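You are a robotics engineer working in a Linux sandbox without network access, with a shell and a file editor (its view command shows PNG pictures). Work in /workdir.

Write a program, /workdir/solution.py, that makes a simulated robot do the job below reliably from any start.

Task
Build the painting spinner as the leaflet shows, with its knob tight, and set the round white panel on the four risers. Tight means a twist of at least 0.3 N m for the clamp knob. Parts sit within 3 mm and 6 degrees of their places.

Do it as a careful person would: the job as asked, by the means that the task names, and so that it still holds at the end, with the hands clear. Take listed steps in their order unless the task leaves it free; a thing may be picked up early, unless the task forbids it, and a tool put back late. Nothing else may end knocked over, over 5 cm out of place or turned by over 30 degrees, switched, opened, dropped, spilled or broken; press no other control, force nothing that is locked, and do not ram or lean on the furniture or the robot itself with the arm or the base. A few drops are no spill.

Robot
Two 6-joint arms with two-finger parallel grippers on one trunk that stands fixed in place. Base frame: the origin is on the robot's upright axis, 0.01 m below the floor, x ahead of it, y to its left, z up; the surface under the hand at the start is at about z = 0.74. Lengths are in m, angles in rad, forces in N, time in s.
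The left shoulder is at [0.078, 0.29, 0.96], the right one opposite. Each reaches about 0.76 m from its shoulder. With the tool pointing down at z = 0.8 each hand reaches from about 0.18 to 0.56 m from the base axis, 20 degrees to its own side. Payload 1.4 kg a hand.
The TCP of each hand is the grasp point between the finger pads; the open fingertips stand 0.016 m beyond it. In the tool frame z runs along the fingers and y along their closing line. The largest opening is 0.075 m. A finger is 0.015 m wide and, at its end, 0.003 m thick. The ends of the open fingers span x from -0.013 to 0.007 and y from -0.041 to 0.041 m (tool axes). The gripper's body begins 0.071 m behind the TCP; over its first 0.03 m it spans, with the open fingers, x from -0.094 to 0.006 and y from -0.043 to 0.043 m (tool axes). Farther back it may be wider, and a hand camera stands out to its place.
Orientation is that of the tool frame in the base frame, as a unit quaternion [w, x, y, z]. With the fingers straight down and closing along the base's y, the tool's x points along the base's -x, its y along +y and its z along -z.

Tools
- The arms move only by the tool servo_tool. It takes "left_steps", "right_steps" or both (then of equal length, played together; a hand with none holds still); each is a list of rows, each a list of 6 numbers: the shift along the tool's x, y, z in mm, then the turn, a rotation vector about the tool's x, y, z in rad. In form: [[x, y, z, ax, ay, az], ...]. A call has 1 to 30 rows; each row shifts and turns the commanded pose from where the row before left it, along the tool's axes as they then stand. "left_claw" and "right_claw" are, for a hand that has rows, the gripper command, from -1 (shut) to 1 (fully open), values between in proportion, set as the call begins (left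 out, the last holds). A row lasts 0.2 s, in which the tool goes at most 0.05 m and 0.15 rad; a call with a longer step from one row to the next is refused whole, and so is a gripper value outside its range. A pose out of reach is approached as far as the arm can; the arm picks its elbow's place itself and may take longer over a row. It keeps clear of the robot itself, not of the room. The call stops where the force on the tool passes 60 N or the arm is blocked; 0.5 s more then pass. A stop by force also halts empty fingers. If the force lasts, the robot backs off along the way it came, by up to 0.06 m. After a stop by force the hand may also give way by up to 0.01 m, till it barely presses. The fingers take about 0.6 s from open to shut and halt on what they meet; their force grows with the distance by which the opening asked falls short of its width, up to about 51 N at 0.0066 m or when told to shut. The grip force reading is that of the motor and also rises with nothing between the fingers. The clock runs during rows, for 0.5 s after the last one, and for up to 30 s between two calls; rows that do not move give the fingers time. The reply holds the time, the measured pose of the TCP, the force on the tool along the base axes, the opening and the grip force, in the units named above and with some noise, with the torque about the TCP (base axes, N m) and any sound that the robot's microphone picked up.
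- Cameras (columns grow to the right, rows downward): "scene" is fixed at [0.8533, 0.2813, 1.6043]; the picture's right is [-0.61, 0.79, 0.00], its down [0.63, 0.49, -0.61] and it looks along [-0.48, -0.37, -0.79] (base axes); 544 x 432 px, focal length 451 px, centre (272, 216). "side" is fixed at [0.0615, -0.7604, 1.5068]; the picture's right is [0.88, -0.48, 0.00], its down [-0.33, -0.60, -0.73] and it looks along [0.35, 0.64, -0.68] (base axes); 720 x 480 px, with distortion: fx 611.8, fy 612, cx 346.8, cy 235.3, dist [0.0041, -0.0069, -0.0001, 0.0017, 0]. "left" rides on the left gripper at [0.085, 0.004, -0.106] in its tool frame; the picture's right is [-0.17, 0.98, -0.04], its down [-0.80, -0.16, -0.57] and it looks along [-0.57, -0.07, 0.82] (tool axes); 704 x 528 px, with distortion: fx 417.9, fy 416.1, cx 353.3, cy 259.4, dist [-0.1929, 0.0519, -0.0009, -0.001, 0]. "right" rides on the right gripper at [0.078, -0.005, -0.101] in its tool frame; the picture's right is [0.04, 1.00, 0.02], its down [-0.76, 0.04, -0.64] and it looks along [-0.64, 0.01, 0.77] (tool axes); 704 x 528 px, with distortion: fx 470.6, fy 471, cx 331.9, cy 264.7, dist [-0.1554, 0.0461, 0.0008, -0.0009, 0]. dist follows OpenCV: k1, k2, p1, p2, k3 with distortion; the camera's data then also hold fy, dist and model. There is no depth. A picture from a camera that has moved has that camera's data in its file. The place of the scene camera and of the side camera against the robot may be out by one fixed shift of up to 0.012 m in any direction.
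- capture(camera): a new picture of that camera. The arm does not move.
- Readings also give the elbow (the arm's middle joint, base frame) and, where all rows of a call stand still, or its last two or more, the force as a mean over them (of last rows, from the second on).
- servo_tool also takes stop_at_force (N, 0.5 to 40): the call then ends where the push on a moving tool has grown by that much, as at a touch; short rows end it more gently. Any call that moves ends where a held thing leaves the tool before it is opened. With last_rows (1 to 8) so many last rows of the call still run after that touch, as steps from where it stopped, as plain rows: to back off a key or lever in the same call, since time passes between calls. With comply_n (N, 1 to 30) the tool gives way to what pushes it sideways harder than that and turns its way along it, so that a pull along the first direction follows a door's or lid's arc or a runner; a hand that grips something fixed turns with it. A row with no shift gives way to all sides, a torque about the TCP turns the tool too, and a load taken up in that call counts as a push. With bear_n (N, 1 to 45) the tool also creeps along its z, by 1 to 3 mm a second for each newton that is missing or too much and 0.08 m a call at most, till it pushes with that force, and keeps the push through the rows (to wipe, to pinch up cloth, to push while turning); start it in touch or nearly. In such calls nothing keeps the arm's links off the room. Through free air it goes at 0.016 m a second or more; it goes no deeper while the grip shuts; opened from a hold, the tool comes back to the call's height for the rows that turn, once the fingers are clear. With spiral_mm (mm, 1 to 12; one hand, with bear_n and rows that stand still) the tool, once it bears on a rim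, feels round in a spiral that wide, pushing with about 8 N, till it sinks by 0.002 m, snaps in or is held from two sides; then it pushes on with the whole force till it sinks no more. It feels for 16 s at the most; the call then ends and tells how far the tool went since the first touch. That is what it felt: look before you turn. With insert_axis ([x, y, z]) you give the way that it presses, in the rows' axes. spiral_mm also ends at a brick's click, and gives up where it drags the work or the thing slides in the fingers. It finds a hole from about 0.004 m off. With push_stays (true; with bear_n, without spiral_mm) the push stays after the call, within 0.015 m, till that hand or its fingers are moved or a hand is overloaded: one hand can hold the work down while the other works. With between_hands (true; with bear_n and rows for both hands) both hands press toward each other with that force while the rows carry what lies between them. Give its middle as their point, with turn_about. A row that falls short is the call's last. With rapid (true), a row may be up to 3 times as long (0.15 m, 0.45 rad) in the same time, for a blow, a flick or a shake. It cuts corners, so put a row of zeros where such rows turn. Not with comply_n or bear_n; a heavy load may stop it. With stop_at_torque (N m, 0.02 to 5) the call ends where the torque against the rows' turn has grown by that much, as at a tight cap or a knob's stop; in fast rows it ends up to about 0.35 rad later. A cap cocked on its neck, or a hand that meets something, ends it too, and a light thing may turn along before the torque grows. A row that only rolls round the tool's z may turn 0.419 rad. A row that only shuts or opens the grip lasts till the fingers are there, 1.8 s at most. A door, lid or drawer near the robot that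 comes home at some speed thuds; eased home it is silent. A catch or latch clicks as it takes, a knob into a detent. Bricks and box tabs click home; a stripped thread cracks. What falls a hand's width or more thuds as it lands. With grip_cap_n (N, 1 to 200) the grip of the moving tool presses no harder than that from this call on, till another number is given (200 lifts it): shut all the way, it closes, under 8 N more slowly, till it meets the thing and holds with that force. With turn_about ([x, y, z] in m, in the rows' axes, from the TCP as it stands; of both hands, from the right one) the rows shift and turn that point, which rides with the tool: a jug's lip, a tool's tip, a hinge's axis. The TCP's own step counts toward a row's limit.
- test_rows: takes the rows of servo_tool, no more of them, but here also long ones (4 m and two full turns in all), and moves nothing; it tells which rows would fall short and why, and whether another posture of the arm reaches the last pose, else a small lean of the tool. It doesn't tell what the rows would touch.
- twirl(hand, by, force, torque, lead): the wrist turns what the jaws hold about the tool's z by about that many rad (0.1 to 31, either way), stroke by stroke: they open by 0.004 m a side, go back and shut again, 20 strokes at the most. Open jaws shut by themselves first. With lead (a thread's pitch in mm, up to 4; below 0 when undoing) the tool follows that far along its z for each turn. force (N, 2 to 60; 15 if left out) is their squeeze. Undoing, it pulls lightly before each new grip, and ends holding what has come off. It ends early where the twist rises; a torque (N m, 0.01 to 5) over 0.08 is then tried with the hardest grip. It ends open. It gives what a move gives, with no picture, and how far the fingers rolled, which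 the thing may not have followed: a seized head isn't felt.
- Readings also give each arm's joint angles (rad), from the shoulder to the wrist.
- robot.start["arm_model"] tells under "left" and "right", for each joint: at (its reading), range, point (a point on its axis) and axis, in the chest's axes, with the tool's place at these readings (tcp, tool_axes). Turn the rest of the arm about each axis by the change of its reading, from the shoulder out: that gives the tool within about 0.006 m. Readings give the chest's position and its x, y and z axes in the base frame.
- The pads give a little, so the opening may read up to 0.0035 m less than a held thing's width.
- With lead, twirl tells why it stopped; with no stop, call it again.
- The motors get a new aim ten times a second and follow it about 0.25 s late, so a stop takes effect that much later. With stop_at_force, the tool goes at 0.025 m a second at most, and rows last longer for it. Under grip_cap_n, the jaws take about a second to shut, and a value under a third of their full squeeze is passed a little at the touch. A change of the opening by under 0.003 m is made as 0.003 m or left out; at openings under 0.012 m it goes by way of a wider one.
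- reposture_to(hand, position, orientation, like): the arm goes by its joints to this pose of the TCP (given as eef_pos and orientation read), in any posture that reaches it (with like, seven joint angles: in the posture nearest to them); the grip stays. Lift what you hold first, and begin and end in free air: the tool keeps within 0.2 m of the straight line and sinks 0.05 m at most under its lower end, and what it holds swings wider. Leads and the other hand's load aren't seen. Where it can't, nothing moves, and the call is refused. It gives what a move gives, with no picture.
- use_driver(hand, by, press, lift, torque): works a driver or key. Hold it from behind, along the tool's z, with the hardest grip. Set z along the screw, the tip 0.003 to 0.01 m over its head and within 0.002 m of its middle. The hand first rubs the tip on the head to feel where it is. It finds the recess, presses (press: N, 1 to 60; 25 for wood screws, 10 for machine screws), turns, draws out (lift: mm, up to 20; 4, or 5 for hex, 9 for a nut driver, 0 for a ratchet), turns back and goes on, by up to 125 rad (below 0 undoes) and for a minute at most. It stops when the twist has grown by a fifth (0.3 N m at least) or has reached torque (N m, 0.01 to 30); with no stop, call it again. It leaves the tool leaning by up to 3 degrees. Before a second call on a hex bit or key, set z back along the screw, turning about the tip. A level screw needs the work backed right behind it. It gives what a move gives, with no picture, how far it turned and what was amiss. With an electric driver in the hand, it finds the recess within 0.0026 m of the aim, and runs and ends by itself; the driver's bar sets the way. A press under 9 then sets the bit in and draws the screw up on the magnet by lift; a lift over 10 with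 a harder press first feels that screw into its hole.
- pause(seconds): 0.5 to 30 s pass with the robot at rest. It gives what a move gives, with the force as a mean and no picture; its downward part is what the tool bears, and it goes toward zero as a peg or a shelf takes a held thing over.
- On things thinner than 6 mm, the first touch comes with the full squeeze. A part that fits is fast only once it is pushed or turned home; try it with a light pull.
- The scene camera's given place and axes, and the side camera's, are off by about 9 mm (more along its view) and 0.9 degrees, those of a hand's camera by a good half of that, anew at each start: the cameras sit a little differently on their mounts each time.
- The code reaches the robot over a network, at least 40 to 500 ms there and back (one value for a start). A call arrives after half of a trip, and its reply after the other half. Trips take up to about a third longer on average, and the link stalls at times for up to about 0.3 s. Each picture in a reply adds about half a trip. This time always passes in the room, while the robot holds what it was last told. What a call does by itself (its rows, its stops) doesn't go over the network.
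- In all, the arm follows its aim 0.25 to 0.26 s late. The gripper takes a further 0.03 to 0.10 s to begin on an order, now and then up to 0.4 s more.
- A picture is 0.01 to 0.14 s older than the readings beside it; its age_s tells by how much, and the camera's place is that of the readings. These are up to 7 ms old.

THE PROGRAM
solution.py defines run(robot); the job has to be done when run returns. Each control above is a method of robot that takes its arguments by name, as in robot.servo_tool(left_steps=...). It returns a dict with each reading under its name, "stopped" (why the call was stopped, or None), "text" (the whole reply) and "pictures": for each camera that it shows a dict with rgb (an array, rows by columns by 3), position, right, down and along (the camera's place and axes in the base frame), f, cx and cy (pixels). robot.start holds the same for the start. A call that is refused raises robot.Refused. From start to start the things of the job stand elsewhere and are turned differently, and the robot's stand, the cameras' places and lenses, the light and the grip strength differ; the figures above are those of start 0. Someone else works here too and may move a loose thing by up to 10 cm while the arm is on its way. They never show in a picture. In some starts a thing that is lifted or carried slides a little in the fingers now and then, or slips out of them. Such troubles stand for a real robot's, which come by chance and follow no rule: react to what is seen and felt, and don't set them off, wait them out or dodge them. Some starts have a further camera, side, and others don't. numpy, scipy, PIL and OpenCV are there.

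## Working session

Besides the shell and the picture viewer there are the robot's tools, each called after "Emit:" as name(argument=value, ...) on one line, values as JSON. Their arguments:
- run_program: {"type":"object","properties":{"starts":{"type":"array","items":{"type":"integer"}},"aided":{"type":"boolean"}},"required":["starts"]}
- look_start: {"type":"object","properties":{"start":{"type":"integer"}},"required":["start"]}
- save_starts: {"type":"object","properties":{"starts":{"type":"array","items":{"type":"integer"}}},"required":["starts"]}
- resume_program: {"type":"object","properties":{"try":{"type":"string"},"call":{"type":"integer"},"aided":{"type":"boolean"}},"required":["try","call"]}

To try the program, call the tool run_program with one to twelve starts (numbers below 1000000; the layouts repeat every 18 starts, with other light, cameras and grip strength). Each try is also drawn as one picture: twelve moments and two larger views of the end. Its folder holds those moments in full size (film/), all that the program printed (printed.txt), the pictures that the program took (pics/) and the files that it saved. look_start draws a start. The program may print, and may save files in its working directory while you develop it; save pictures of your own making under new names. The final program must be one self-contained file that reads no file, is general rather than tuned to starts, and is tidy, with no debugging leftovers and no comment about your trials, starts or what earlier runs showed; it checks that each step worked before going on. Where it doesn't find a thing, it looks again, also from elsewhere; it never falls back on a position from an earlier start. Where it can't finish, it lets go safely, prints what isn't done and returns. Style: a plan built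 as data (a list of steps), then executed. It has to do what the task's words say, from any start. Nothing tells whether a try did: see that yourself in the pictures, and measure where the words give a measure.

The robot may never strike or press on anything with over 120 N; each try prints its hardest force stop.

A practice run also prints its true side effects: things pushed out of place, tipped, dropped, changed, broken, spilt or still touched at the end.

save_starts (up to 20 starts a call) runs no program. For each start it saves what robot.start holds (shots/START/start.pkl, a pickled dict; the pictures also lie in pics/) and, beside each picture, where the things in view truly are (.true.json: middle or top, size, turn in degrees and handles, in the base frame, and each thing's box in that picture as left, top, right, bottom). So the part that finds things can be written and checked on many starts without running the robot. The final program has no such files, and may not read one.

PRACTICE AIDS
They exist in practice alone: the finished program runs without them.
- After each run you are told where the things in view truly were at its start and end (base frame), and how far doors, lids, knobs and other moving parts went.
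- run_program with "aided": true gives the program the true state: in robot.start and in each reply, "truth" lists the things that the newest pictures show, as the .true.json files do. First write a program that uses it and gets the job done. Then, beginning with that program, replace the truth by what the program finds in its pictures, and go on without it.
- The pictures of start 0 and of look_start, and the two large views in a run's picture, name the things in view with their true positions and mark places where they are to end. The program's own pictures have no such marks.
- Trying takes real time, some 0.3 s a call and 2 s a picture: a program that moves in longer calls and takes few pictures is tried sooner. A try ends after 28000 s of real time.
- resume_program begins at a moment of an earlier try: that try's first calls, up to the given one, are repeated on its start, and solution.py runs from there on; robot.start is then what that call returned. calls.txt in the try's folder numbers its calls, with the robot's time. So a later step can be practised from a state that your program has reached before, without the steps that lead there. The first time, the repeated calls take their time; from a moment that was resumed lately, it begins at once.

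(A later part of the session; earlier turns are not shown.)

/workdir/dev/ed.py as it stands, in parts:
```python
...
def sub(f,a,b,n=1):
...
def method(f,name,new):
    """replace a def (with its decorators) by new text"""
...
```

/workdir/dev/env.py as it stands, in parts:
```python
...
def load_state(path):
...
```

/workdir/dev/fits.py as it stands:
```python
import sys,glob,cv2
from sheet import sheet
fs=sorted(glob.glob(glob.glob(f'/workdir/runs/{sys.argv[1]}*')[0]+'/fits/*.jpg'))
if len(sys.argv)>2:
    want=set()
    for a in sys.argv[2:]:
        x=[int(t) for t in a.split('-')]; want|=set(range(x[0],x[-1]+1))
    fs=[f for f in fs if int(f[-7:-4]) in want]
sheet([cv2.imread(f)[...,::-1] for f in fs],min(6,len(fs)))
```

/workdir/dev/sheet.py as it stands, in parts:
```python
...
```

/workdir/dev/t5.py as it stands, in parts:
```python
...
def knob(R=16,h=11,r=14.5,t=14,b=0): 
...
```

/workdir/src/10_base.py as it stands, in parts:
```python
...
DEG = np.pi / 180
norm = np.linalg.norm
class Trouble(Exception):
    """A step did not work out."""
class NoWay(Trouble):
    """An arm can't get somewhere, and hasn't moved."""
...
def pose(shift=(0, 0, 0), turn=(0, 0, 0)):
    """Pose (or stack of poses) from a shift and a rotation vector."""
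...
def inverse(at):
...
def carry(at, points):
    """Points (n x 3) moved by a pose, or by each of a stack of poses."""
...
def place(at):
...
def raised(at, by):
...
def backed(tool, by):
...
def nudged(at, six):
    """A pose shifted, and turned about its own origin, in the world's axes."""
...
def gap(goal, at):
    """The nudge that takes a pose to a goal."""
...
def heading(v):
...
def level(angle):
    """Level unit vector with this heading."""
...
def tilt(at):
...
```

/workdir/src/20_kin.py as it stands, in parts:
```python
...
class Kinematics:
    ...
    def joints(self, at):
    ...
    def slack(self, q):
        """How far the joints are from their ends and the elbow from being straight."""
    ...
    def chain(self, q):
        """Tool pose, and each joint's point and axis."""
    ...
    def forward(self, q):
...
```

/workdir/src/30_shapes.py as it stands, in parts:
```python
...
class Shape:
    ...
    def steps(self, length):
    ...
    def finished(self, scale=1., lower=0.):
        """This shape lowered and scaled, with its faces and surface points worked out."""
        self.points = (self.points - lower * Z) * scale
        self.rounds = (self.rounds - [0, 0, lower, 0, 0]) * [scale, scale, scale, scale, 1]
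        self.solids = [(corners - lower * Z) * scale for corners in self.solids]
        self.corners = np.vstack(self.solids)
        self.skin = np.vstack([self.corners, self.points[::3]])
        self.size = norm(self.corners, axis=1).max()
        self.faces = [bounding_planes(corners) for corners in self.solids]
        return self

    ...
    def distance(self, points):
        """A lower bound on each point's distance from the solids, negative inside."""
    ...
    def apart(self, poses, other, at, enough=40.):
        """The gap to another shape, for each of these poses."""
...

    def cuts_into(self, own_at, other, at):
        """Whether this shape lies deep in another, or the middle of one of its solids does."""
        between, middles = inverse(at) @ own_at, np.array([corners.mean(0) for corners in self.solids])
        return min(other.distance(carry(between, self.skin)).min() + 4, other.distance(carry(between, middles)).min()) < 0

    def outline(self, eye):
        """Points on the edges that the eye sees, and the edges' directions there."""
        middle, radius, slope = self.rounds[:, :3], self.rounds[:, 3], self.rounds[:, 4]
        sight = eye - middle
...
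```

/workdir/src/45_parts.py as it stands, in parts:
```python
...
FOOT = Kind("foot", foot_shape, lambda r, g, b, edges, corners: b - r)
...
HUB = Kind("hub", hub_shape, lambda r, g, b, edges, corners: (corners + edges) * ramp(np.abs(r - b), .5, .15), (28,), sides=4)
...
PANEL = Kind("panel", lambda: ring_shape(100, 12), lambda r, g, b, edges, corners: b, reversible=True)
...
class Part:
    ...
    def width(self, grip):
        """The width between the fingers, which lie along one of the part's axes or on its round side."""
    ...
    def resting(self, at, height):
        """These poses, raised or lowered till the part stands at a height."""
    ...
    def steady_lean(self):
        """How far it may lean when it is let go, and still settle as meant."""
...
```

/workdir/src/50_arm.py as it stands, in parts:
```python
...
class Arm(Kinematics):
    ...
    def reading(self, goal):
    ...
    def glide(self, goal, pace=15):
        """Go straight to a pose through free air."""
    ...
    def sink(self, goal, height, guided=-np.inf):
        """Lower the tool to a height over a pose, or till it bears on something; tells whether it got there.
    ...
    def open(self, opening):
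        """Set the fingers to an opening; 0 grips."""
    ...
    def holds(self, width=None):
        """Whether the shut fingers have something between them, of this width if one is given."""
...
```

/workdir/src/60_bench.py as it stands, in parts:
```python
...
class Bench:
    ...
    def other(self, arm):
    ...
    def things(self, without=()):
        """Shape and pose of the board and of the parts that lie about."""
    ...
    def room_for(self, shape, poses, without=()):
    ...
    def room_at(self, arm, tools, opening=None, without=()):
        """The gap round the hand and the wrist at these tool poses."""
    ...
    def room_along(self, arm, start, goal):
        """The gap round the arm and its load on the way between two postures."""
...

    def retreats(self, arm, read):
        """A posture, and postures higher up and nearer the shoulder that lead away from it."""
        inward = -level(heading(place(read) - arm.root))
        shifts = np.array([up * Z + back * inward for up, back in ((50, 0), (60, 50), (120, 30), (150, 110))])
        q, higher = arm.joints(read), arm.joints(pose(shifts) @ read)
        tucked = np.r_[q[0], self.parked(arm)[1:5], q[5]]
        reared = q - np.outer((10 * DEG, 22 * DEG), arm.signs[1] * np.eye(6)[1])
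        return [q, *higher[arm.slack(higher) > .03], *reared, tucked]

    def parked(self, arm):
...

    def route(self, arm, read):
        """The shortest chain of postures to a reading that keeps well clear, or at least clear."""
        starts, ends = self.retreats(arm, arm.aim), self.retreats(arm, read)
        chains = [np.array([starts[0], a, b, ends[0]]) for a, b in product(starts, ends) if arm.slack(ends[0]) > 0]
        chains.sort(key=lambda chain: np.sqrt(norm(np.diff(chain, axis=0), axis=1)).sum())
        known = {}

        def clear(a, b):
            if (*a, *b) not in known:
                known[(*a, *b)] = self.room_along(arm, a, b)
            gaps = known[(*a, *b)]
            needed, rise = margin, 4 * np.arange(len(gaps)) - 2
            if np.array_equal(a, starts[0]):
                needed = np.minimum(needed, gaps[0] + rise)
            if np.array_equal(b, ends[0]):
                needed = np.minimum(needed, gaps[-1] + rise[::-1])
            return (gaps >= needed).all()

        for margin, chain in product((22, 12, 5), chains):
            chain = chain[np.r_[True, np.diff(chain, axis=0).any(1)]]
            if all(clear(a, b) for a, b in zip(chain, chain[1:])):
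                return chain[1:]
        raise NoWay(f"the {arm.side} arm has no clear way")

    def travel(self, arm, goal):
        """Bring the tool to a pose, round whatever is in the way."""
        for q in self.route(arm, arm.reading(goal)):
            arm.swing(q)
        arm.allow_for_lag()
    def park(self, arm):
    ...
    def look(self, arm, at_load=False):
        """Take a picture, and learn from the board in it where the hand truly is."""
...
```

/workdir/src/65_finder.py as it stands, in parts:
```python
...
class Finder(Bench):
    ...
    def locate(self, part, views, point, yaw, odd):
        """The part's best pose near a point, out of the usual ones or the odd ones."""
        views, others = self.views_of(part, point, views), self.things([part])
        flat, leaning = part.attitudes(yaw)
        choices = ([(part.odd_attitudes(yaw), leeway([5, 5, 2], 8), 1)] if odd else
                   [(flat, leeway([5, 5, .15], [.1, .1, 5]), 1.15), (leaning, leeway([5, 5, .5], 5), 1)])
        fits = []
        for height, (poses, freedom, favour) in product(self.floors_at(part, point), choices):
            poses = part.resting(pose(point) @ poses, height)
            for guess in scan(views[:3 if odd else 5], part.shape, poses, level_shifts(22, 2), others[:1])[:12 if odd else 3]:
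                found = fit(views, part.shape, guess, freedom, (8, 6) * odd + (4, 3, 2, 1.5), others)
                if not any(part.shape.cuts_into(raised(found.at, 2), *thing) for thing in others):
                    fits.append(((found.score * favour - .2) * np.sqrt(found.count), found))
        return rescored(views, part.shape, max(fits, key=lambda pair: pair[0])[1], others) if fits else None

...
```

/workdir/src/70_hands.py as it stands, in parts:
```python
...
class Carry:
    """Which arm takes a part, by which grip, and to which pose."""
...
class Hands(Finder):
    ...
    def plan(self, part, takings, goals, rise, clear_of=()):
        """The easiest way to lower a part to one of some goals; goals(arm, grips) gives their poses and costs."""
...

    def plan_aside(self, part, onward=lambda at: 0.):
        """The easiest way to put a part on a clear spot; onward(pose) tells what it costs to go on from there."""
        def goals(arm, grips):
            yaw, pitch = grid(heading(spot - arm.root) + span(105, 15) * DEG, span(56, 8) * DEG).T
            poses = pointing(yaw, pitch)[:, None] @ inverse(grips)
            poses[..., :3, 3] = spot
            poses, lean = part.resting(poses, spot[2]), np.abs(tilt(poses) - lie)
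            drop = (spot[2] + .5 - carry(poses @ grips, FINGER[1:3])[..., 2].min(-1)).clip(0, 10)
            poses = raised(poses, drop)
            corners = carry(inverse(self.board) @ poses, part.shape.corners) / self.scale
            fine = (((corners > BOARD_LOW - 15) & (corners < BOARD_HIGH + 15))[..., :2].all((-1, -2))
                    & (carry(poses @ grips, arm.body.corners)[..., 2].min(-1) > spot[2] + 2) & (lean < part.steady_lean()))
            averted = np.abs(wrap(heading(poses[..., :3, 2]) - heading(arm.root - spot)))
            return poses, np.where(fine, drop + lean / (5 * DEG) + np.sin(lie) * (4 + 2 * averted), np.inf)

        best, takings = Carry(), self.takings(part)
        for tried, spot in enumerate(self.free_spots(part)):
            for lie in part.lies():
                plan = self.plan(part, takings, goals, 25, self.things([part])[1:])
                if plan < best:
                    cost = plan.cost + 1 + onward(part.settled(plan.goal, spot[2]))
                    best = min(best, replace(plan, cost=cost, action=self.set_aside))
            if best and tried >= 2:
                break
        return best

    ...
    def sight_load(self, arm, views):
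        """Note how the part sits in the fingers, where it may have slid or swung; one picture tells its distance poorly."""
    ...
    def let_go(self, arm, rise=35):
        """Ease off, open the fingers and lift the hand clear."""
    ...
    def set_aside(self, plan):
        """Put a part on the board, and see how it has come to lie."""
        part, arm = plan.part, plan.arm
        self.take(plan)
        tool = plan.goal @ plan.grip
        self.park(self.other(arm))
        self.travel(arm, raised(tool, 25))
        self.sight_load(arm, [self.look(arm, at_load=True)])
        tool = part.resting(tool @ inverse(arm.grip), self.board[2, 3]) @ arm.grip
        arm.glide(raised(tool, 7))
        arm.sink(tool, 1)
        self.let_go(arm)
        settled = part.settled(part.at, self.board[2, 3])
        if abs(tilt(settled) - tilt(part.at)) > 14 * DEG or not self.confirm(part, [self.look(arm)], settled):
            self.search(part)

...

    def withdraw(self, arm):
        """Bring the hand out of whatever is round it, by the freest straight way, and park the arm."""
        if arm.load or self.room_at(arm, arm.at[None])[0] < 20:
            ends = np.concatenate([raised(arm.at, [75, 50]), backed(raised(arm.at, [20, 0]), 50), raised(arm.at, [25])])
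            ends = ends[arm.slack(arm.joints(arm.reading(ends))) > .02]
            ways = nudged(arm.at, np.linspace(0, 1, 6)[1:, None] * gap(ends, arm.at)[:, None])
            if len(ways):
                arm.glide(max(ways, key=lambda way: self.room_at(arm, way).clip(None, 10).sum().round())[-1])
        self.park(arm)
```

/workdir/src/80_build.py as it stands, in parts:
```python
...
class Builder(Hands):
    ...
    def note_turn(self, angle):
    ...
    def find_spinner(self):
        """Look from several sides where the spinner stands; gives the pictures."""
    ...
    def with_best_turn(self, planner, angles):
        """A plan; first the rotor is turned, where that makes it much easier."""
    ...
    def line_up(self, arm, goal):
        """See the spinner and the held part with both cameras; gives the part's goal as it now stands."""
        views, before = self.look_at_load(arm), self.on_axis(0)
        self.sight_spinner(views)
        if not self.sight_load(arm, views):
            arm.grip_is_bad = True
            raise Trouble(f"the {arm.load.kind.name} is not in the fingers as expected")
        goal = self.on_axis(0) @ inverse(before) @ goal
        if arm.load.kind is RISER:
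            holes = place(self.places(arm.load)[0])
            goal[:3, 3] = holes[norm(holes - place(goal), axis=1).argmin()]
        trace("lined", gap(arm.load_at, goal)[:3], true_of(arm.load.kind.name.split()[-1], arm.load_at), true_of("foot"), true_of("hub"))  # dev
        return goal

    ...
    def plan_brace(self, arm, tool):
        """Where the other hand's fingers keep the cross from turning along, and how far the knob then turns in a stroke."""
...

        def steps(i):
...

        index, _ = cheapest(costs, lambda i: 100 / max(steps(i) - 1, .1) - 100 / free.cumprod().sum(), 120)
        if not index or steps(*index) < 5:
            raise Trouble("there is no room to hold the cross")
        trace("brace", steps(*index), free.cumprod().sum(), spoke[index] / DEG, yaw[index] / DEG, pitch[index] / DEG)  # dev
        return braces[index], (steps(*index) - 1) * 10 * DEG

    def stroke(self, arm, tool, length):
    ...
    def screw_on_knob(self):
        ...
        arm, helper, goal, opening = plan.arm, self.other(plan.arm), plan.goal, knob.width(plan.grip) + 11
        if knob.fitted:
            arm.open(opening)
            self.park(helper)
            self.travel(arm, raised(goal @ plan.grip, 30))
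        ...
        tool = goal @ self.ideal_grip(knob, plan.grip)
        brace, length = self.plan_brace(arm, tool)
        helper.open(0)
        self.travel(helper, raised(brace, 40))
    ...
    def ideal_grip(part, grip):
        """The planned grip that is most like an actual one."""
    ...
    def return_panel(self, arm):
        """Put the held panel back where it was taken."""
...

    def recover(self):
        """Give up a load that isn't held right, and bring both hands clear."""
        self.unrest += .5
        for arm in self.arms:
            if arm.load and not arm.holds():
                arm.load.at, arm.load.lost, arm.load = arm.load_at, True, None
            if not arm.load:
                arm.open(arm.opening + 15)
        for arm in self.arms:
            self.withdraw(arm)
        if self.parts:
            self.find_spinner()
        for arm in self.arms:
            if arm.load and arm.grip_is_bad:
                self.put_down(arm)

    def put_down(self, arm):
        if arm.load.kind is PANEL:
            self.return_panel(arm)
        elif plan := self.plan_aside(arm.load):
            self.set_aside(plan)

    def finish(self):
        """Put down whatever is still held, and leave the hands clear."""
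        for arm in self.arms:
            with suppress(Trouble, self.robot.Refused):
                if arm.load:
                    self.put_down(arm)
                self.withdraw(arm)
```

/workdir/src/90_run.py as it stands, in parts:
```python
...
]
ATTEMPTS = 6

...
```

View /tmp/a.png

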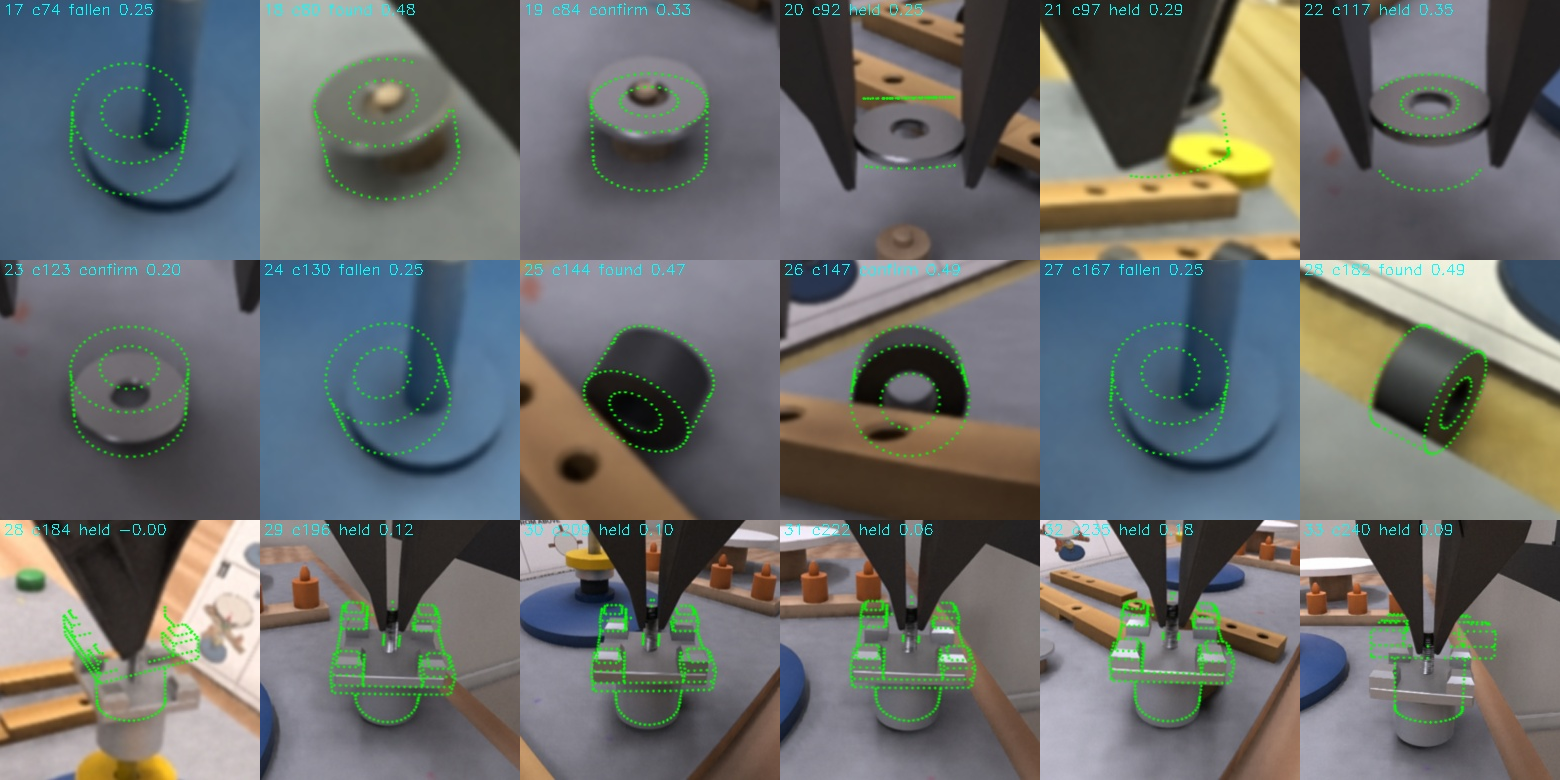

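```bash
cd /workdir; X="tie\| foot \| turn \|sink\| rotor \|CHECKP\|confirm"; W=150 dev/tr 032_start147 0 999 "$X" | sed -n '/DROPPED spinner/,/seated clamp/p' | grep -v "washer\|hop\|blocked\|wiggled"| cut -c1-170 | head -40; echo; W=150 dev/tr 032_start157 0 999 "$X" | sed -n '/DROPPED/,/take panel/p' | cut -c1-170 | head -48
```

```text
319 DROPPED spinner arm [435.87 68.76 887.62]
319 TROUBLE lay the other arm across it, notch down practice drop ['fit_part', 'fetch', 'turn_over', 'travel', 'swing', 'sweep', '_send']
333 fit#44 fallen spinner arm sc .02 n1047 [404.4 -51.1 865.6] tilt 177.3
341 fit#45 found spinner arm sc .70 n1105 [424.3 71.9 757.4] tilt .0 [True] ['ar(424 73 753 y173 t0)']
341 fetch spinner arm plan_detour 27.31
341 fetch spinner arm plan_turning 11.82
341 fetch spinner arm plan_clearing 11.82
341 take spinner arm left 11.82 lean 7.99 75.06
350 gripped 22.00 22.97 [-.44 .97 -.17 0 0 -0.]
352 fit#47 held spinner arm sc .66 n99 [423.5 72.9 778.3] tilt .7 [.91 -.31 .36 -.08 -.9 .34]
357 fit#48 passed spinner arm sc .41 n85 [426.4 66.3 1010.9] tilt 80.5 [-.21 .76 .42 .3 -.46 .16]
360 gripped 22.40 22.97 [-1.17 -.34 .81 0. 0 -0.]
364 fit#49 held spinner arm sc .49 n129 [419.1 70.5 1019.3] tilt 71.0 [11.67 -.03 -.02 .04 12.11 -.12]
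364 take spinner arm right 2.94 lean 58.67 52.09
369 fit#50 held spinner arm sc .25 n403 [393. -38. 882.] tilt 178.6 [.29 -1.65 1.82 .31 .33 .7]
369 TROUBLE lay the other arm across it, notch down the spinner arm is not in the fingers as expected ['fit_part', 'insert', 'line_up']
379 take spinner arm right 6.24 lean 58.67 32.00
383 fit#51 held spinner arm sc .45 n128 [295.2 147.8 830.5] tilt 158.9 [-.88 .02 1.04 .14 0. -.09]
402 fit#52 found spinner arm sc .60 n1867 [286.9 153.9 757.2] tilt 180.0 [True] ['ar(286 154 753 y126 t180)']
402 take spinner arm right 2.63 lean 7.97 8.00
413 gripped 22.00 22.97 [.02 -1.01 .06 -.01 0. .01]
415 fit#54 held spinner arm sc .70 n130 [288.9 156.6 778.3] tilt 179.5 [-.67 .3 .24 -.04 -.15 -.34]
421 fit#55 held spinner arm sc .60 n429 [391.2 -36.7 888.4] tilt 179.3 [.09 0 -.26 -.24 .11 .08]
421 lined [-1.55 1.68 36.4] ar(390 -36 885 y56 t179) fo(392 -38 789 y-90 t0) hu(392 -38 835 y-124 t0)
425 hover [.21 .08 20.24] 16.27 ar(393 -37 870 y56 t180) fo(392 -38 789 y-90 t0)
433 fit#56 held spinner arm sc .61 n435 [392.4 -39.3 852.1] tilt 179.7 [-.01 -.03 0. .14 .03 .03]
433 lined [-.3 -.91 .09] ar(392 -38 849 y56 t180) fo(392 -38 789 y-90 t0) hu(392 -38 835 y-124 t0)
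433 meshed? [-.3 -.91 .09 .04 -.33 -.09] ar(392 -38 849 y56 t180)
437 fit#57 seated spinner arm sc .62 n558 [392.9 -38.5 852.1] tilt 179.8 [.13 0. .04 -.2 -.12 -.01] ['ar(392 -38 849 y56 t180)']
445 gripped 27.40 28.72 [.02 .45 .18 0. 0. -0.]
453 lined [1.63 -.04 29.5] wa(393 -38 886 y15 t0) fo(392 -38 789 y-90 t0) hu(392 -38 835 y-124 t0)
459 hover [1.88 -.57 14.13] 9.57 wa(394 -38 870 y15 t1) fo(392 -38 789 y-90 t0)
466 take clamp knob left 2.54 lean 23.98 24.00
475 gripped 29.10 30.63 [-.43 -.3 -.27 0 0. -.01]
477 fit#63 held clamp knob sc .60 n56 [412. 232.6 781.7] tilt .3 [-.15 -.03 0 .11 -.24 -.05]
482 fit#64 held clamp knob sc .66 n78 [392.9 -34.5 898.] tilt .3 [-.49 -.1 .69 .13 .01 -.06]
482 lined [.66 2.18 28.25] kn(393 -36 893 y123 t0) fo(392 -38 789 y-90 t0) hu(392 -38 835 y-124 t0)
486 hover [.08 -.57 13.37] kn(394 -37 879 y123 t0) hu(392 -38 835 y-124 t0)
489 TROUBLE screw the clamp knob tight there is no room to hold the cross ['screw_on_knob', 'plan_brace']
498 take clamp knob left 2.36 lean 23.72 23.73

635 DROPPED riser [565.11 -156.81 896.87]
635 TROUBLE set riser 4 in its arm's middle hole practice drop ['fit_part', 'insert', 'descend', 'glide', 'push', 'sweep', '_send']
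644 take riser right .45 lean 24.61 24.60
649 fit#69 held riser sc .17 n143 [560. -157.5 890.2] tilt 22.2 [9.97 .2 10.76 -.29 -22.31 .07]
649 TROUBLE set riser 4 in its arm's middle hole the riser is not in the fingers as expected ['fit_part', 'insert', 'line_up']
658 take riser right .92 lean 24.61 24.60
663 fit#70 held riser sc .15 n96 [554.1 -159.6 911.] tilt 20.7 [5.91 .18 -7.42 .2 -21.18 -.05]
663 TROUBLE set riser 4 in its arm's middle hole the riser is not in the fingers as expected ['fit_part', 'insert', 'line_up']
672 take riser right 1.05 lean 24.61 24.60
677 fit#71 held riser sc .19 n89 [565.7 -159. 898.6] tilt 2.8 [1.06 -.17 -.03 -.24 .36 .11]
677 TROUBLE set riser 4 in its arm's middle hole the riser is not in the fingers as expected ['fit_part', 'insert', 'line_up']
679 ODD [('stopped', 'stopped in row 12 (right hand): the held thing left the tool; the commanded pose is now the measured one'), ('heard', 'thud'), (
679 TROUBLE set riser 4 in its arm's middle hole the right arm stopped short: stopped in row 12 (right hand): the held thing left the tool; the comman
694 fit#72 found riser sc .62 n271 [346.7 -354.7 761.7] tilt 90.0 [True] ['ri(342 -356 758 y-140 t90)']
694 fetch riser plan_detour 21.46
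694 fetch riser plan_turning 21.46
694 fetch riser plan_clearing 21.46
694 fetch riser plan_drag 21.46
694 take riser right 21.46 lean 1.99 8.00
702 gripped 24.00 24.86 [.6 -.57 .44 0. 0. 0.]
704 fit#74 held riser sc .67 n48 [346.8 -353.4 783.9] tilt 90.1 [.54 .2 -.18 0. -.06 -.13]
708 fit#75 held riser sc .54 n39 [387.3 63.2 789.9] tilt 95.6 [.03 .05 -.04 -.01 .09 .24]
715 take riser right 4.75 lean 42.02 48.00
725 gripped 23.70 24.86 [-.43 -1.39 .63 0 0 0.]
727 fit#78 held riser sc .68 n63 [391.6 65. 783.4] tilt 92.4 [.14 .32 1.06 .24 2.24 -.29]
733 fit#79 held riser sc .51 n89 [579.4 -146.7 907.] tilt 3.6 [-.1 -.09 -.61 .01 -2.97 -.01]
733 lined [.57 -.57 35.89] ri(573 -148 904 y-95 t3) fo(508 -71 788 y-92 t0) hu(508 -70 835 y39 t0)
737 hover [-.13 .11 15.92] 10.52 ri(572 -147 884 y-95 t0) fo(508 -71 788 y-92 t0)
746 fit#80 seated riser sc .62 n179 [578.8 -146.3 871.2] tilt .2 [.07 -.04 .12 .01 -.23 0.] ['ri(573 -148 869 y-95 t0)']
755 fit#81 seated riser sc .63 n299 [591.2 -3.2 871.] tilt .3 [.04 .11 -.08 .25 -.2 0.] ['ri(585 -6 869 y159 t0)']
755 fit#82 seated riser sc .69 n309 [436. -133.9 871.1] tilt .2 [.01 -.02 -.03 .17 -.03 -0.] ['ri(431 -136 869 y54 t0)']
755 fit#83 seated riser sc .70 n117 [578.3 -146.4 871.2] tilt .1 [-.18 -.18 .11 -.09 -.01 0.] ['ri(573 -148 869 y-95 t0)']
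755 fit#84 seated riser sc .70 n178 [449.1 9.6 870.8] tilt .3 [.32 .09 -.29 -.19 -.22 0.] ['ri(443 7 868 y111 t0)']
761 take panel .97 3.00 ro(517 -346 804 y-6 t0)
```

```bash
cd /workdir; grep "take clamp\|brace" runs/032_start147/trace.txt; grep -h "brace" runs/02[56]*/trace.txt runs/03*/trace.txt | awk '{printf "%s/%s ",$4,$5}'; echo; cat > /tmp/t.py <<'EOF'
exec(open('/workdir/dev/env.py').read())
b=load_state('032_start147/states/489.pkl'); a=b.arms[1]; k=a.load
tool=raised(a.load_at,0)@b.ideal_grip(k,a.grip)
print((a.joints(a.read)/DEG).round())
for ang in range(-45,46,15):
    b.note_turn(ang*DEG); t=time.time()
    try: b.plan_brace(a,tool)
    except Trouble as e: print(e)
    print(ang,'%.1fs'%(time.time()-t)); b.note_turn(-ang*DEG)
EOF
python /tmp/t.py | paste - -
```

```text
466 t868 take clamp knob left 2.54 lean 23.98 24.00
489 t909 TROUBLE screw the clamp knob tight there is no room to hold the cross ['screw_on_knob', 'plan_brace']
498 t929 take clamp knob left 2.36 lean 23.72 23.73
509 t954 TROUBLE screw the clamp knob tight there is no room to hold the cross ['screw_on_knob', 'plan_brace']
518 t975 take clamp knob left 2.63 lean 23.57 23.58
529 t999 TROUBLE screw the clamp knob tight there is no room to hold the cross ['screw_on_knob', 'plan_brace']
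538 t1020 take clamp knob left 2.49 lean 23.72 23.74
552 t1047 brace 12 15 326.02 75.00 60.00
10/10 20/20 17/17 17/17 19/19 22/22 11/14 9/11 10/11 23/23 18/18 11/14 19/19 13/18 10/14 12/16 14/19 16/16 16/17 20/20 11/14 19/19 22/22 14/18 screw/the screw/the screw/the 12/15 12/17 11/14 
[ 47.  43.  68.  61. 110.  64.]	brace 16 16 280.91726157988137 59.99999999999999 50.0
-45 0.7s	brace 16 16 295.9172615798814 75.0 50.0
-30 0.7s	brace 16 16 310.9172615798814 75.0 59.99999999999999
-15 1.3s	there is no room to hold the cross
0 1.3s	brace 16 16 250.91726157988143 29.999999999999996 59.99999999999999
15 1.1s	brace 16 16 265.9172615798814 45.0 50.0
30 0.5s	brace 16 16 280.9172615798814 59.99999999999999 50.0
45 0.6s	
```

```bash
cd /workdir; cat > /tmp/e.py <<'EOF'
exec(open('/workdir/dev/ed.py').read())
method('30_shapes','cuts_into','''
    def cuts_into(self, own_at, other, at):
        """Whether this shape reaches deep into another, or either holds the middle of one of the other's solids."""
        between = inverse(at) @ own_at
        return min(other.distance(carry(between, self.skin)).min() + 4,
                   other.distance(carry(between, self.middles)).min(),
                   self.distance(carry(inverse(between), other.middles)).min()) < 0
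''')
sub('30_shapes','''        self.skin = np''','''        self.middles = np.array([corners.mean(0) for corners in self.solids])
        self.skin = np''')
sub('65_finder','raised(found.at, 2), *thing)','raised(found.at, 1.5), *thing)')
method('60_bench','retreats','''
    def retreats(self, arm, read, sideways):
        """Chains of postures that lead up and away from a reading, at once or after a step to the side."""
        q, inward = arm.joints(read), -level(heading(place(read) - arm.root))
        shifts = np.array([[up * Z + back * inward] for up, back in ((50, 0), (60, 50), (120, 30), (150, 110))])
        reared = q - np.outer((10 * DEG, 22 * DEG), arm.signs[1] * np.eye(6)[1])
        tucked = np.r_[q[0], self.parked(arm)[1:5], q[5]]
        ways = list(arm.joints(pose(shifts) @ read))
        for far, direction in product((35, 70), level(np.arange(8) * 45 * DEG)) if sideways else ():
            ways.append(arm.joints(pose(far * direction + np.outer((5, 60, 110), Z)) @ read))
        ways = [way for way in ways if arm.slack(way).min() > .03]
        return [[q, *way] for way in ([], *ways, *reared[:, None], [tucked])]
''')
method('60_bench','route','''
    def route(self, arm, read):
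        """The shortest chain of postures to a reading that keeps well clear, or at least clear."""
        known = {}

        def is_clear(chain):
            for a, b in zip(chain, chain[1:]):
                if (*a, *b) not in known:
                    known[(*a, *b)] = self.room_along(arm, a, b)
                gaps = known[(*a, *b)]
                needed, rise = margin, (1 if sideways else 4) * np.arange(len(gaps)) - 2
                if np.array_equal(a, starts[0][0]):
                    needed = np.minimum(needed, gaps[0] + rise)
                if np.array_equal(b, ends[0][0]):
                    needed = np.minimum(needed, gaps[-1] + rise[::-1])
                if (gaps < needed).any():
                    return False
            return True

        for margin, sideways in ((22, False), (12, False), (5, False), (14, True), (5, True)):
            starts, ends = self.retreats(arm, arm.aim, sideways), self.retreats(arm, read, sideways)
            pairs = [(out, back[::-1]) for out, back in product(starts, ends) if arm.slack(back[0]) > 0]
            pairs.sort(key=lambda pair: np.sqrt(norm(np.diff(pair[0] + pair[1], axis=0), axis=1)).sum())
            for out, back in pairs:
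                if is_clear(out) and is_clear(back) and is_clear([out[-1], back[0]]):
                    return out[1:] + back
        raise NoWay(f"the {arm.side} arm has no clear way")
''')
method('70_hands','withdraw','''
    def withdraw(self, arm):
        """Bring the hand out of whatever is round it, by the freest straight way that doesn't run into anything."""
        ends = np.concatenate([raised(arm.at, [75, 50]), backed(raised(arm.at, [20, 0]), 50), raised(arm.at, [25])])
        ends, ways = ends[arm.slack(arm.joints(arm.reading(ends))) > .02], []
        for end in ends:
            tools = nudged(arm.at, np.linspace(0, 1, 11)[:, None] * gap(end, arm.at))
            gaps = self.room_at(arm, tools)
            if arm.load:
                gaps = np.minimum(gaps, self.room_for(arm.load.shape, tools @ inverse(arm.grip), self.spindles()))
            straight_up = norm((place(end) - place(arm.at))[:2]) < 1
            if (straight_up if arm.load else gaps[0] < 20) and gaps.min() > min(gaps[0], 4) - 3:
                ways.append((gaps.clip(None, 10).sum().round(), end))
        if ways:
            arm.glide(max(ways, key=lambda way: way[0])[1])
''')
method('70_hands','pinches','''
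    def spindles(self):
        """The parts onto which others are slipped."""
        return [part for part in self.parts if part.kind in (FOOT, HUB)]

    def pinches(self, part, tools):
        """Whether another part reaches in between the fingers at these poses."""
        others = self.things([part, *self.spindles()])[1:]
        return any(self.THROAT.apart(tools, *thing, 8.).min() < 8 for thing in others)
''')
sub('70_hands','''    def plan_aside(self, part, onward=lambda at: 0.):''','''    def plan_aside(self, part, onward=lambda at: 0., may_topple=False):''')
sub('70_hands','''& (lean < part.steady_lean()))''','''& ((lean < part.steady_lean()) | may_topple))''')
sub('70_hands','''        tool = plan.goal @ plan.grip
        self.park(self.other(arm))
        self.travel(arm, raised(tool, 25))
        self.sight_load(arm, [self.look(arm, at_load=True)])
        tool = part.resting(tool @ inverse(arm.grip), self.board[2, 3]) @ arm.grip
        arm.glide(raised(tool, 7))
        arm.sink(tool, 1)
        self.let_go(arm)
        settled = part.settled(part.at, self.board[2, 3])
        if abs(tilt(settled) - tilt(part.at)) > 14 * DEG or not''','''        tool, doubt = plan.goal @ plan.grip, 25 * arm.grip_is_bad
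        self.park(self.other(arm))
        self.travel(arm, raised(tool, 25 + doubt))
        seen = self.sight_load(arm, [self.look(arm, at_load=True)])
        tool = part.resting(tool @ inverse(arm.grip), self.board[2, 3]) @ arm.grip
        if seen:
            arm.glide(raised(tool, 7))
        arm.sink(tool, 1)
        self.let_go(arm)
        settled = part.settled(part.at, self.board[2, 3])
        if not seen or abs(tilt(settled) - tilt(part.at)) > 14 * DEG or not''')
method('80_build','recover','''
    def recover(self):
        """Give up a load that isn't held right, bring both hands clear, and see how the spinner stands."""
        self.unrest += .5
        for arm in self.arms:
            if arm.load and not arm.holds():
                arm.load.at, arm.load.lost, arm.load = arm.load_at, True, None
            if not arm.load:
                arm.open(arm.opening + 15)
            self.withdraw(arm)
        for arm in sorted(self.arms, key=lambda arm: arm.load is not None):
            if arm.load and (arm.grip_is_bad or not arm.holds(arm.load.width(arm.grip))):
                self.put_down(arm)
            self.park(arm)
        if self.parts:
            self.find_spinner()
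''')
method('80_build','put_down','''
    def put_down(self, arm):
        arm.grip_is_bad = True
        if arm.load.kind is PANEL:
            self.return_panel(arm)
        elif plan := self.plan_aside(arm.load) or self.plan_aside(arm.load, may_topple=True):
            self.set_aside(plan)
''')
method('80_build','finish','''
    def finish(self):
        """Put down whatever is still held, and leave the hands clear."""
        for action, arm in product((self.withdraw, self.put_down, self.park), self.arms):
            with suppress(Trouble, self.robot.Refused):
                action(arm)
''')
sub('80_build','''        arm.grip_is_bad = True
        if arm.load.kind is PANEL:
            self.return_panel(arm)
        elif plan := self.plan_aside(arm.load) or self.plan_aside(arm.load, may_topple=True):
''','''        """Put down the hand's load, if it has one, without relying on how it sits in the fingers."""
        part, arm.grip_is_bad = arm.load, True
        if part and part.kind is PANEL:
            self.return_panel(arm)
        elif part and (plan := self.plan_aside(part) or self.plan_aside(part, may_topple=True)):
''')
sub('80_build','''        if not index or steps(*index) < 5:
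            raise Trouble("there is no room to hold the cross")
''','''        if not index or steps(*index) < 7:
            return Carry()
''')
sub('80_build','''        return braces[index], (steps(*index) - 1) * 10 * DEG
''','''        return Carry(0., arm=helper, goal=braces[index], second=(steps(*index) - 1) * 10 * DEG)
''')
sub('80_build','''        if knob.fitted:
            arm.open(opening)
''','''        bracing = self.with_best_turn(lambda: self.plan_brace(arm, goal @ plan.grip), (20, 45))
        if not bracing:
            raise Trouble("there is no room to hold the cross")
        if knob.fitted:
            arm.open(opening)
''')
sub('80_build','''        brace, length = self.plan_brace(arm, tool)
''','''        bracing = self.plan_brace(arm, tool) or bracing
        brace, length = bracing.goal, bracing.second
''')
sub('90_run','ATTEMPTS = 6','ATTEMPTS = 9')
EOF
python /tmp/e.py; cat > /tmp/t.py <<'EOF'
exec(open('/workdir/dev/env.py').read())
for st,i in (('032_start145/states/298.pkl',0),('031_start116/states/583.pkl',0),('032_start147/states/489.pkl',1),('032_start157/states/635.pkl',0)):
    b=load_state(st); a=b.arms[i]; t=time.time()
    a.glide=lambda g:print('withdraw',(place(g)-place(a.at)).round())
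    b.withdraw(a)
    try: print([(place(a.forward(q))-place(a.read)).round() for q in b.route(a,a.forward(b.parked(a)))],time.time()-t)
    except Trouble as e: print(e,time.time()-t)
p=b.plan_aside(a.load,may_topple=True); print(p.cost,tilt(p.goal)/DEG)
EOF
python /tmp/t.py; X="tie\| foot \| turn \|sink\| rotor \|CHECKP\|confirm"; W=150 dev/tr 032_start146 0 1100 "$X" | sed -n '/not where it was/,$p' | grep -v "washer\|hop\|blocked\|wiggled\|fetch\|gripped\|lined"| cut -c1-170 | head -50
```

```text
withdraw [ 0.  0. 25.]
[array([49., 50.,  6.]), array([49., 50., 61.]), array([ 49.,  50., 111.]), array([ -17., -390.,  202.])] 1.13828706741333
withdraw [ 0.  0. 25.]
[array([-146.,  -80.,  183.])] 0.41697049140930176
withdraw [ 0.  0. 75.]
[array([-85., 375., 106.])] 0.14124083518981934
withdraw [ 0.  0. 75.]
[array([-252., -185.,   86.])] 0.11726188659667969
13.364799544394268 64.59844351889392
308 TROUBLE lay the other arm across it, notch down the spinner arm is not where it was ['fit_part', 'take', 'reach_for', 'approach', 'refresh', 'refr
324 fit#47 found spinner arm sc .74 n1102 [531.6 -3.3 763.9] tilt .1 [True] ['ar(523 -2 761 y-165 t0)']
324 take spinner arm left 12.59 lean 40.04 68.73
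337 fit#49 held spinner arm sc .68 n89 [542.8 .2 773.7] tilt 12.4 [-3.6 .12 17.97 -.1 12. .52]
338 TROUBLE lay the other arm across it, notch down the left arm has no clear way ['recover', 'withdraw', 'park', 'travel', 'route']
341 ODD [('heard', 'thud')]
342 DROPPED spinner arm [491.44 243.15 949.84]
342 TROUBLE lay the other arm across it, notch down practice drop ['recover', 'withdraw', 'park', 'travel', 'swing', 'sweep', '_send']
358 fit#50 found spinner arm sc .75 n1066 [512.6 167.5 763.9] tilt .1 [True] ['ar(503 169 761 y-165 t0)']
358 take spinner arm left 12.34 lean 8.05 75.03
368 fit#52 held spinner arm sc .72 n139 [512.9 167.7 784.1] tilt .5 [-1.15 -.08 1.01 -.12 -.53 .01]
373 fit#53 passed spinner arm sc .49 n95 [417.4 32.4 930.3] tilt 66.8 [-1.6 6.2 -4.91 -.33 .31 .37]
380 fit#54 held spinner arm sc .30 n114 [403.3 54.2 948.2] tilt 48.3 [27.53 -.07 15.6 -.08 19.28 -.2]
380 take spinner arm right 8.67 lean 47.97 56.00
383 fit#55 held spinner arm sc .30 n117 [395.1 4.9 816.7] tilt 168.7 [5.43 0 -10.73 -.11 -.27 .13]
390 take spinner arm right 1.58 lean 16.02 16.00
400 fit#58 held spinner arm sc .52 n177 [399.3 22.9 783.8] tilt 179.6 [1.21 .22 .67 -.21 -.22 -.08]
406 fit#59 held spinner arm sc .39 n521 [531.8 -141.6 898.5] tilt 179.8 [.3 -.17 -1.09 .35 .04 -.09]
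412 hover [1.4 .65 21.9] 16.59 ar(557 -148 882 y-17 t179) fo(527 -139 797 y-88 t0)
421 fit#60 held spinner arm sc .13 n321 [519.3 -137.7 888.6] tilt 155.3 [7.31 -.12 -30.47 1. -24.44 .37]
421 TROUBLE lay the other arm across it, notch down the spinner arm is not in the fingers as expected ['fit_part', 'insert', 'mesh', 'line_up']
430 take spinner arm right 1.21 lean 16.03 16.00
434 fit#61 held spinner arm sc .53 n106 [399.7 17.1 814.7] tilt 152.8 [-3.41 -.46 -21.44 -.1 -27.04 .5]
446 fit#62 found spinner arm sc .72 n1144 [396.8 47.9 764.1] tilt 180.0 [True] ['ar(388 49 761 y88 t180)']
446 take spinner arm right 2.77 lean 24.01 24.00
457 fit#64 held spinner arm sc .59 n187 [396.8 47.8 784.8] tilt 179.6 [-.05 -.22 .52 -.03 -.29 .4]
462 fit#65 held spinner arm sc .55 n536 [533.1 -142.5 898.9] tilt 179.7 [.12 .01 -.51 .28 .18 -.24]
466 hover [-.61 .01 19.04] 16.59 ar(528 -142 877 y-16 t180) fo(527 -139 797 y-88 t0)
474 fit#66 held spinner arm sc .54 n537 [536.3 -142.7 895.] tilt 179.2 [-.07 .03 .04 .17 -.1 -.11]
478 hover [.39 -.49 21.58] 16.59 ar(529 -140 880 y-16 t180) fo(527 -139 797 y-88 t0)
486 fit#67 held spinner arm sc .56 n535 [537.4 -141.5 893.1] tilt 179.9 [.22 -.02 -.24 -.08 -.1 .05]
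490 hover [.03 .53 22.11] 16.59 ar(530 -140 881 y-16 t180) fo(527 -139 797 y-88 t0)
499 fit#68 held spinner arm sc .56 n540 [538.7 -142.1 894.2] tilt 179.5 [-.3 .01 .04 0 -.18 -0.]
503 hover [.18 -.39 20.57] 16.59 ar(527 -139 880 y-16 t180) fo(527 -140 797 y-88 t0)
518 fit#69 held spinner arm sc .55 n497 [535.9 -141.3 860.5] tilt 179.5 [.05 .08 .09 .1 .05 -.11]
518 meshed? [-.08 .6 -.1 -.46 -.1 -.37] ar(528 -139 858 y-15 t180)
522 fit#70 seated spinner arm sc .57 n589 [535.3 -141.2 860.5] tilt 179.8 [.09 .02 -.16 -.24 -.01 -0.] ['ar(528 -139 858 y-15 t180)']
542 hover [.1 -.27 13.44] 9.76 wa(529 -139 880 y63 t1) fo(527 -140 797 y-88 t0)
554 hover [1.15 -.11 14.46] 9.76 wa(529 -139 881 y64 t1) fo(527 -139 797 y-88 t0)
561 take clamp knob left 8.82 lean 24.00 24.00
572 fit#77 held clamp knob sc .61 n53 [342.5 -126.3 771.4] tilt 1.1 [2.42 -.27 -.15 .1 -.74 .04]
575 ODD [('heard', 'thud, thud')]
576 DROPPED clamp knob [352.58 -24.26 855.]
824 fit#78 found clamp knob sc .42 n466 [655.8 263.6 767.5] tilt 137.7 [False] ['kn(430 -69 24 y-123 t90)']
824 take clamp knob left 25.33 lean 37.87 8.00
```

```bash
cd /workdir; X="tie\| foot \| turn \|sink\| rotor \|CHECKP"; W=150 dev/tr 032_start146 384 399 "$X"; W=150 dev/tr 032_start146 462 518 "tie\| foot \| turn \| rotor \|CHECKP\|held"; cd dev; python fits.py 032_start146 53-59
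```

```text
390 fit#56 confirm spinner arm sc .52 n246 [398.4 19.4 764.] tilt 180.0 [.4 3.37 -.01] [.52]
390 take spinner arm right 1.58 lean 16.02 16.00
393 fit#57 confirm spinner arm sc .45 n272 [398.6 23.9 763.9] tilt 180.0 [.15 4.48 -.03] [.45]
398 gripped 22.90 23.42 [.1 -.97 -.02 0 0. 0.]
462 lined [-2.12 -.73 38.31] ar(526 -140 896 y-16 t180) fo(527 -139 797 y-88 t0) hu(527 -139 844 y165 t0)
466 hover [-.61 .01 19.04] 16.59 ar(528 -142 877 y-16 t180) fo(527 -139 797 y-88 t0)
467 sink 16.00 0 [.1 -.92 16.57] [.9 1.1 -.3]
468 sink 12.50 0 [-.19 -.63 13.78] [.8 -.1 -.3]
469 sink 9.00 0 [.01 -1.14 12.28] [-3.6 .3 5.8]
470 sink 5.50 2.40 [-.31 -1.84 11.13] [-3.6 .2 9.4]
470 blocked [-.31 -1.84 11.13] ar(528 -141 872 y-16 t179) fo(527 -139 797 y-88 t0)
471 wiggled [-.12 -1.34 11.24] [-5. -.7 7.] ar(528 -140 872 y-16 t179) fo(527 -139 797 y-88 t0)
474 lined [.97 -.98 34.36] ar(529 -141 892 y-16 t179) fo(527 -139 797 y-88 t0) hu(527 -139 844 y165 t0)
478 hover [.39 -.49 21.58] 16.59 ar(529 -140 880 y-16 t180) fo(527 -139 797 y-88 t0)
479 sink 17.78 0 [-.87 -.02 15.09] [2.1 2.3 -.1]
480 sink 14.28 0 [-.66 -.23 13.29] [-1.2 -.5 3.1]
481 sink 10.78 0 [-.47 -.73 12.7] [-1.1 .8 6.2]
482 sink 7.28 3.60 [-.65 -1.22 11.37] [-3.9 -.5 7.3]
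482 blocked [-.65 -1.22 11.37] ar(528 -141 872 y-16 t180) fo(527 -139 797 y-88 t0)
483 wiggled [-.45 -.72 11.47] [-2.3 1.5 10.4] ar(528 -140 872 y-16 t180) fo(527 -139 797 y-88 t0)
486 lined [1.93 .09 32.49] ar(530 -139 891 y-16 t180) fo(527 -139 797 y-88 t0) hu(528 -139 844 y165 t0)
490 hover [.03 .53 22.11] 16.59 ar(530 -140 881 y-16 t180) fo(527 -139 797 y-88 t0)
491 sink 18.16 0 [-.33 .32 18.39] [-1.2 -.1 -.7]
492 sink 14.66 0 [-.72 .32 15.08] [-2. -.6 .5]
493 sink 11.16 0 [-1.4 -.3 12.69] [-1.8 .3 4.4]
494 sink 7.66 2.08 [-1.7 -.89 11.38] [-2. .5 5.8]
495 sink 4.16 3.20 [-1.6 -1.37 10.48] [-4. 2.3 12.]
495 blocked [-1.6 -1.37 10.48] ar(528 -141 872 y-16 t179) fo(527 -139 797 y-88 t0)
496 wiggled [-1.61 -1.48 10.48] [-3.3 2.4 12.2] ar(528 -141 871 y-16 t179) fo(527 -140 797 y-88 t0)
499 lined [3.28 -.54 33.61] ar(532 -140 892 y-16 t179) fo(527 -140 797 y-88 t0) hu(528 -139 844 y165 t0)
503 hover [.18 -.39 20.57] 16.59 ar(527 -139 880 y-16 t180) fo(527 -140 797 y-88 t0)
504 sink 17.08 0 [-.69 .32 16.03] [1.1 0. -.1]
505 sink 13.58 0 [-.59 .5 13.75] [-.6 .4 0.]
506 sink 10.08 0 [-.38 .28 11.17] [.1 0. -.3]
507 sink 6.58 0 [-.56 .47 7.56] [-.8 .2 .2]
508 sink 3.52 0 [.65 -.06 5.09] [-.2 1.3 4.4]
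509 sink .05 .32 [-.14 -.82 3.88] [-2.1 .2 7.1]
510 sink -3.45 2.48 [-.25 -1.31 2.98] [-4.5 .3 9.8]
515 hopped (0, 4) [-.68 -.43 .51] [1.1 .6 -.1] ar(527 -139 859 y-15 t179) fo(527 -140 797 y-88 t0)
516 sink .44 0 [.4 -.16 -.75] [.1 .7 1.9]
518 lined [-.08 .6 -.1] ar(528 -139 858 y-15 t180) fo(527 -140 797 y-88 t0) hu(528 -139 844 y165 t0)
518 meshed? [-.08 .6 -.1 -.46 -.1 -.37] ar(528 -139 858 y-15 t180)
```

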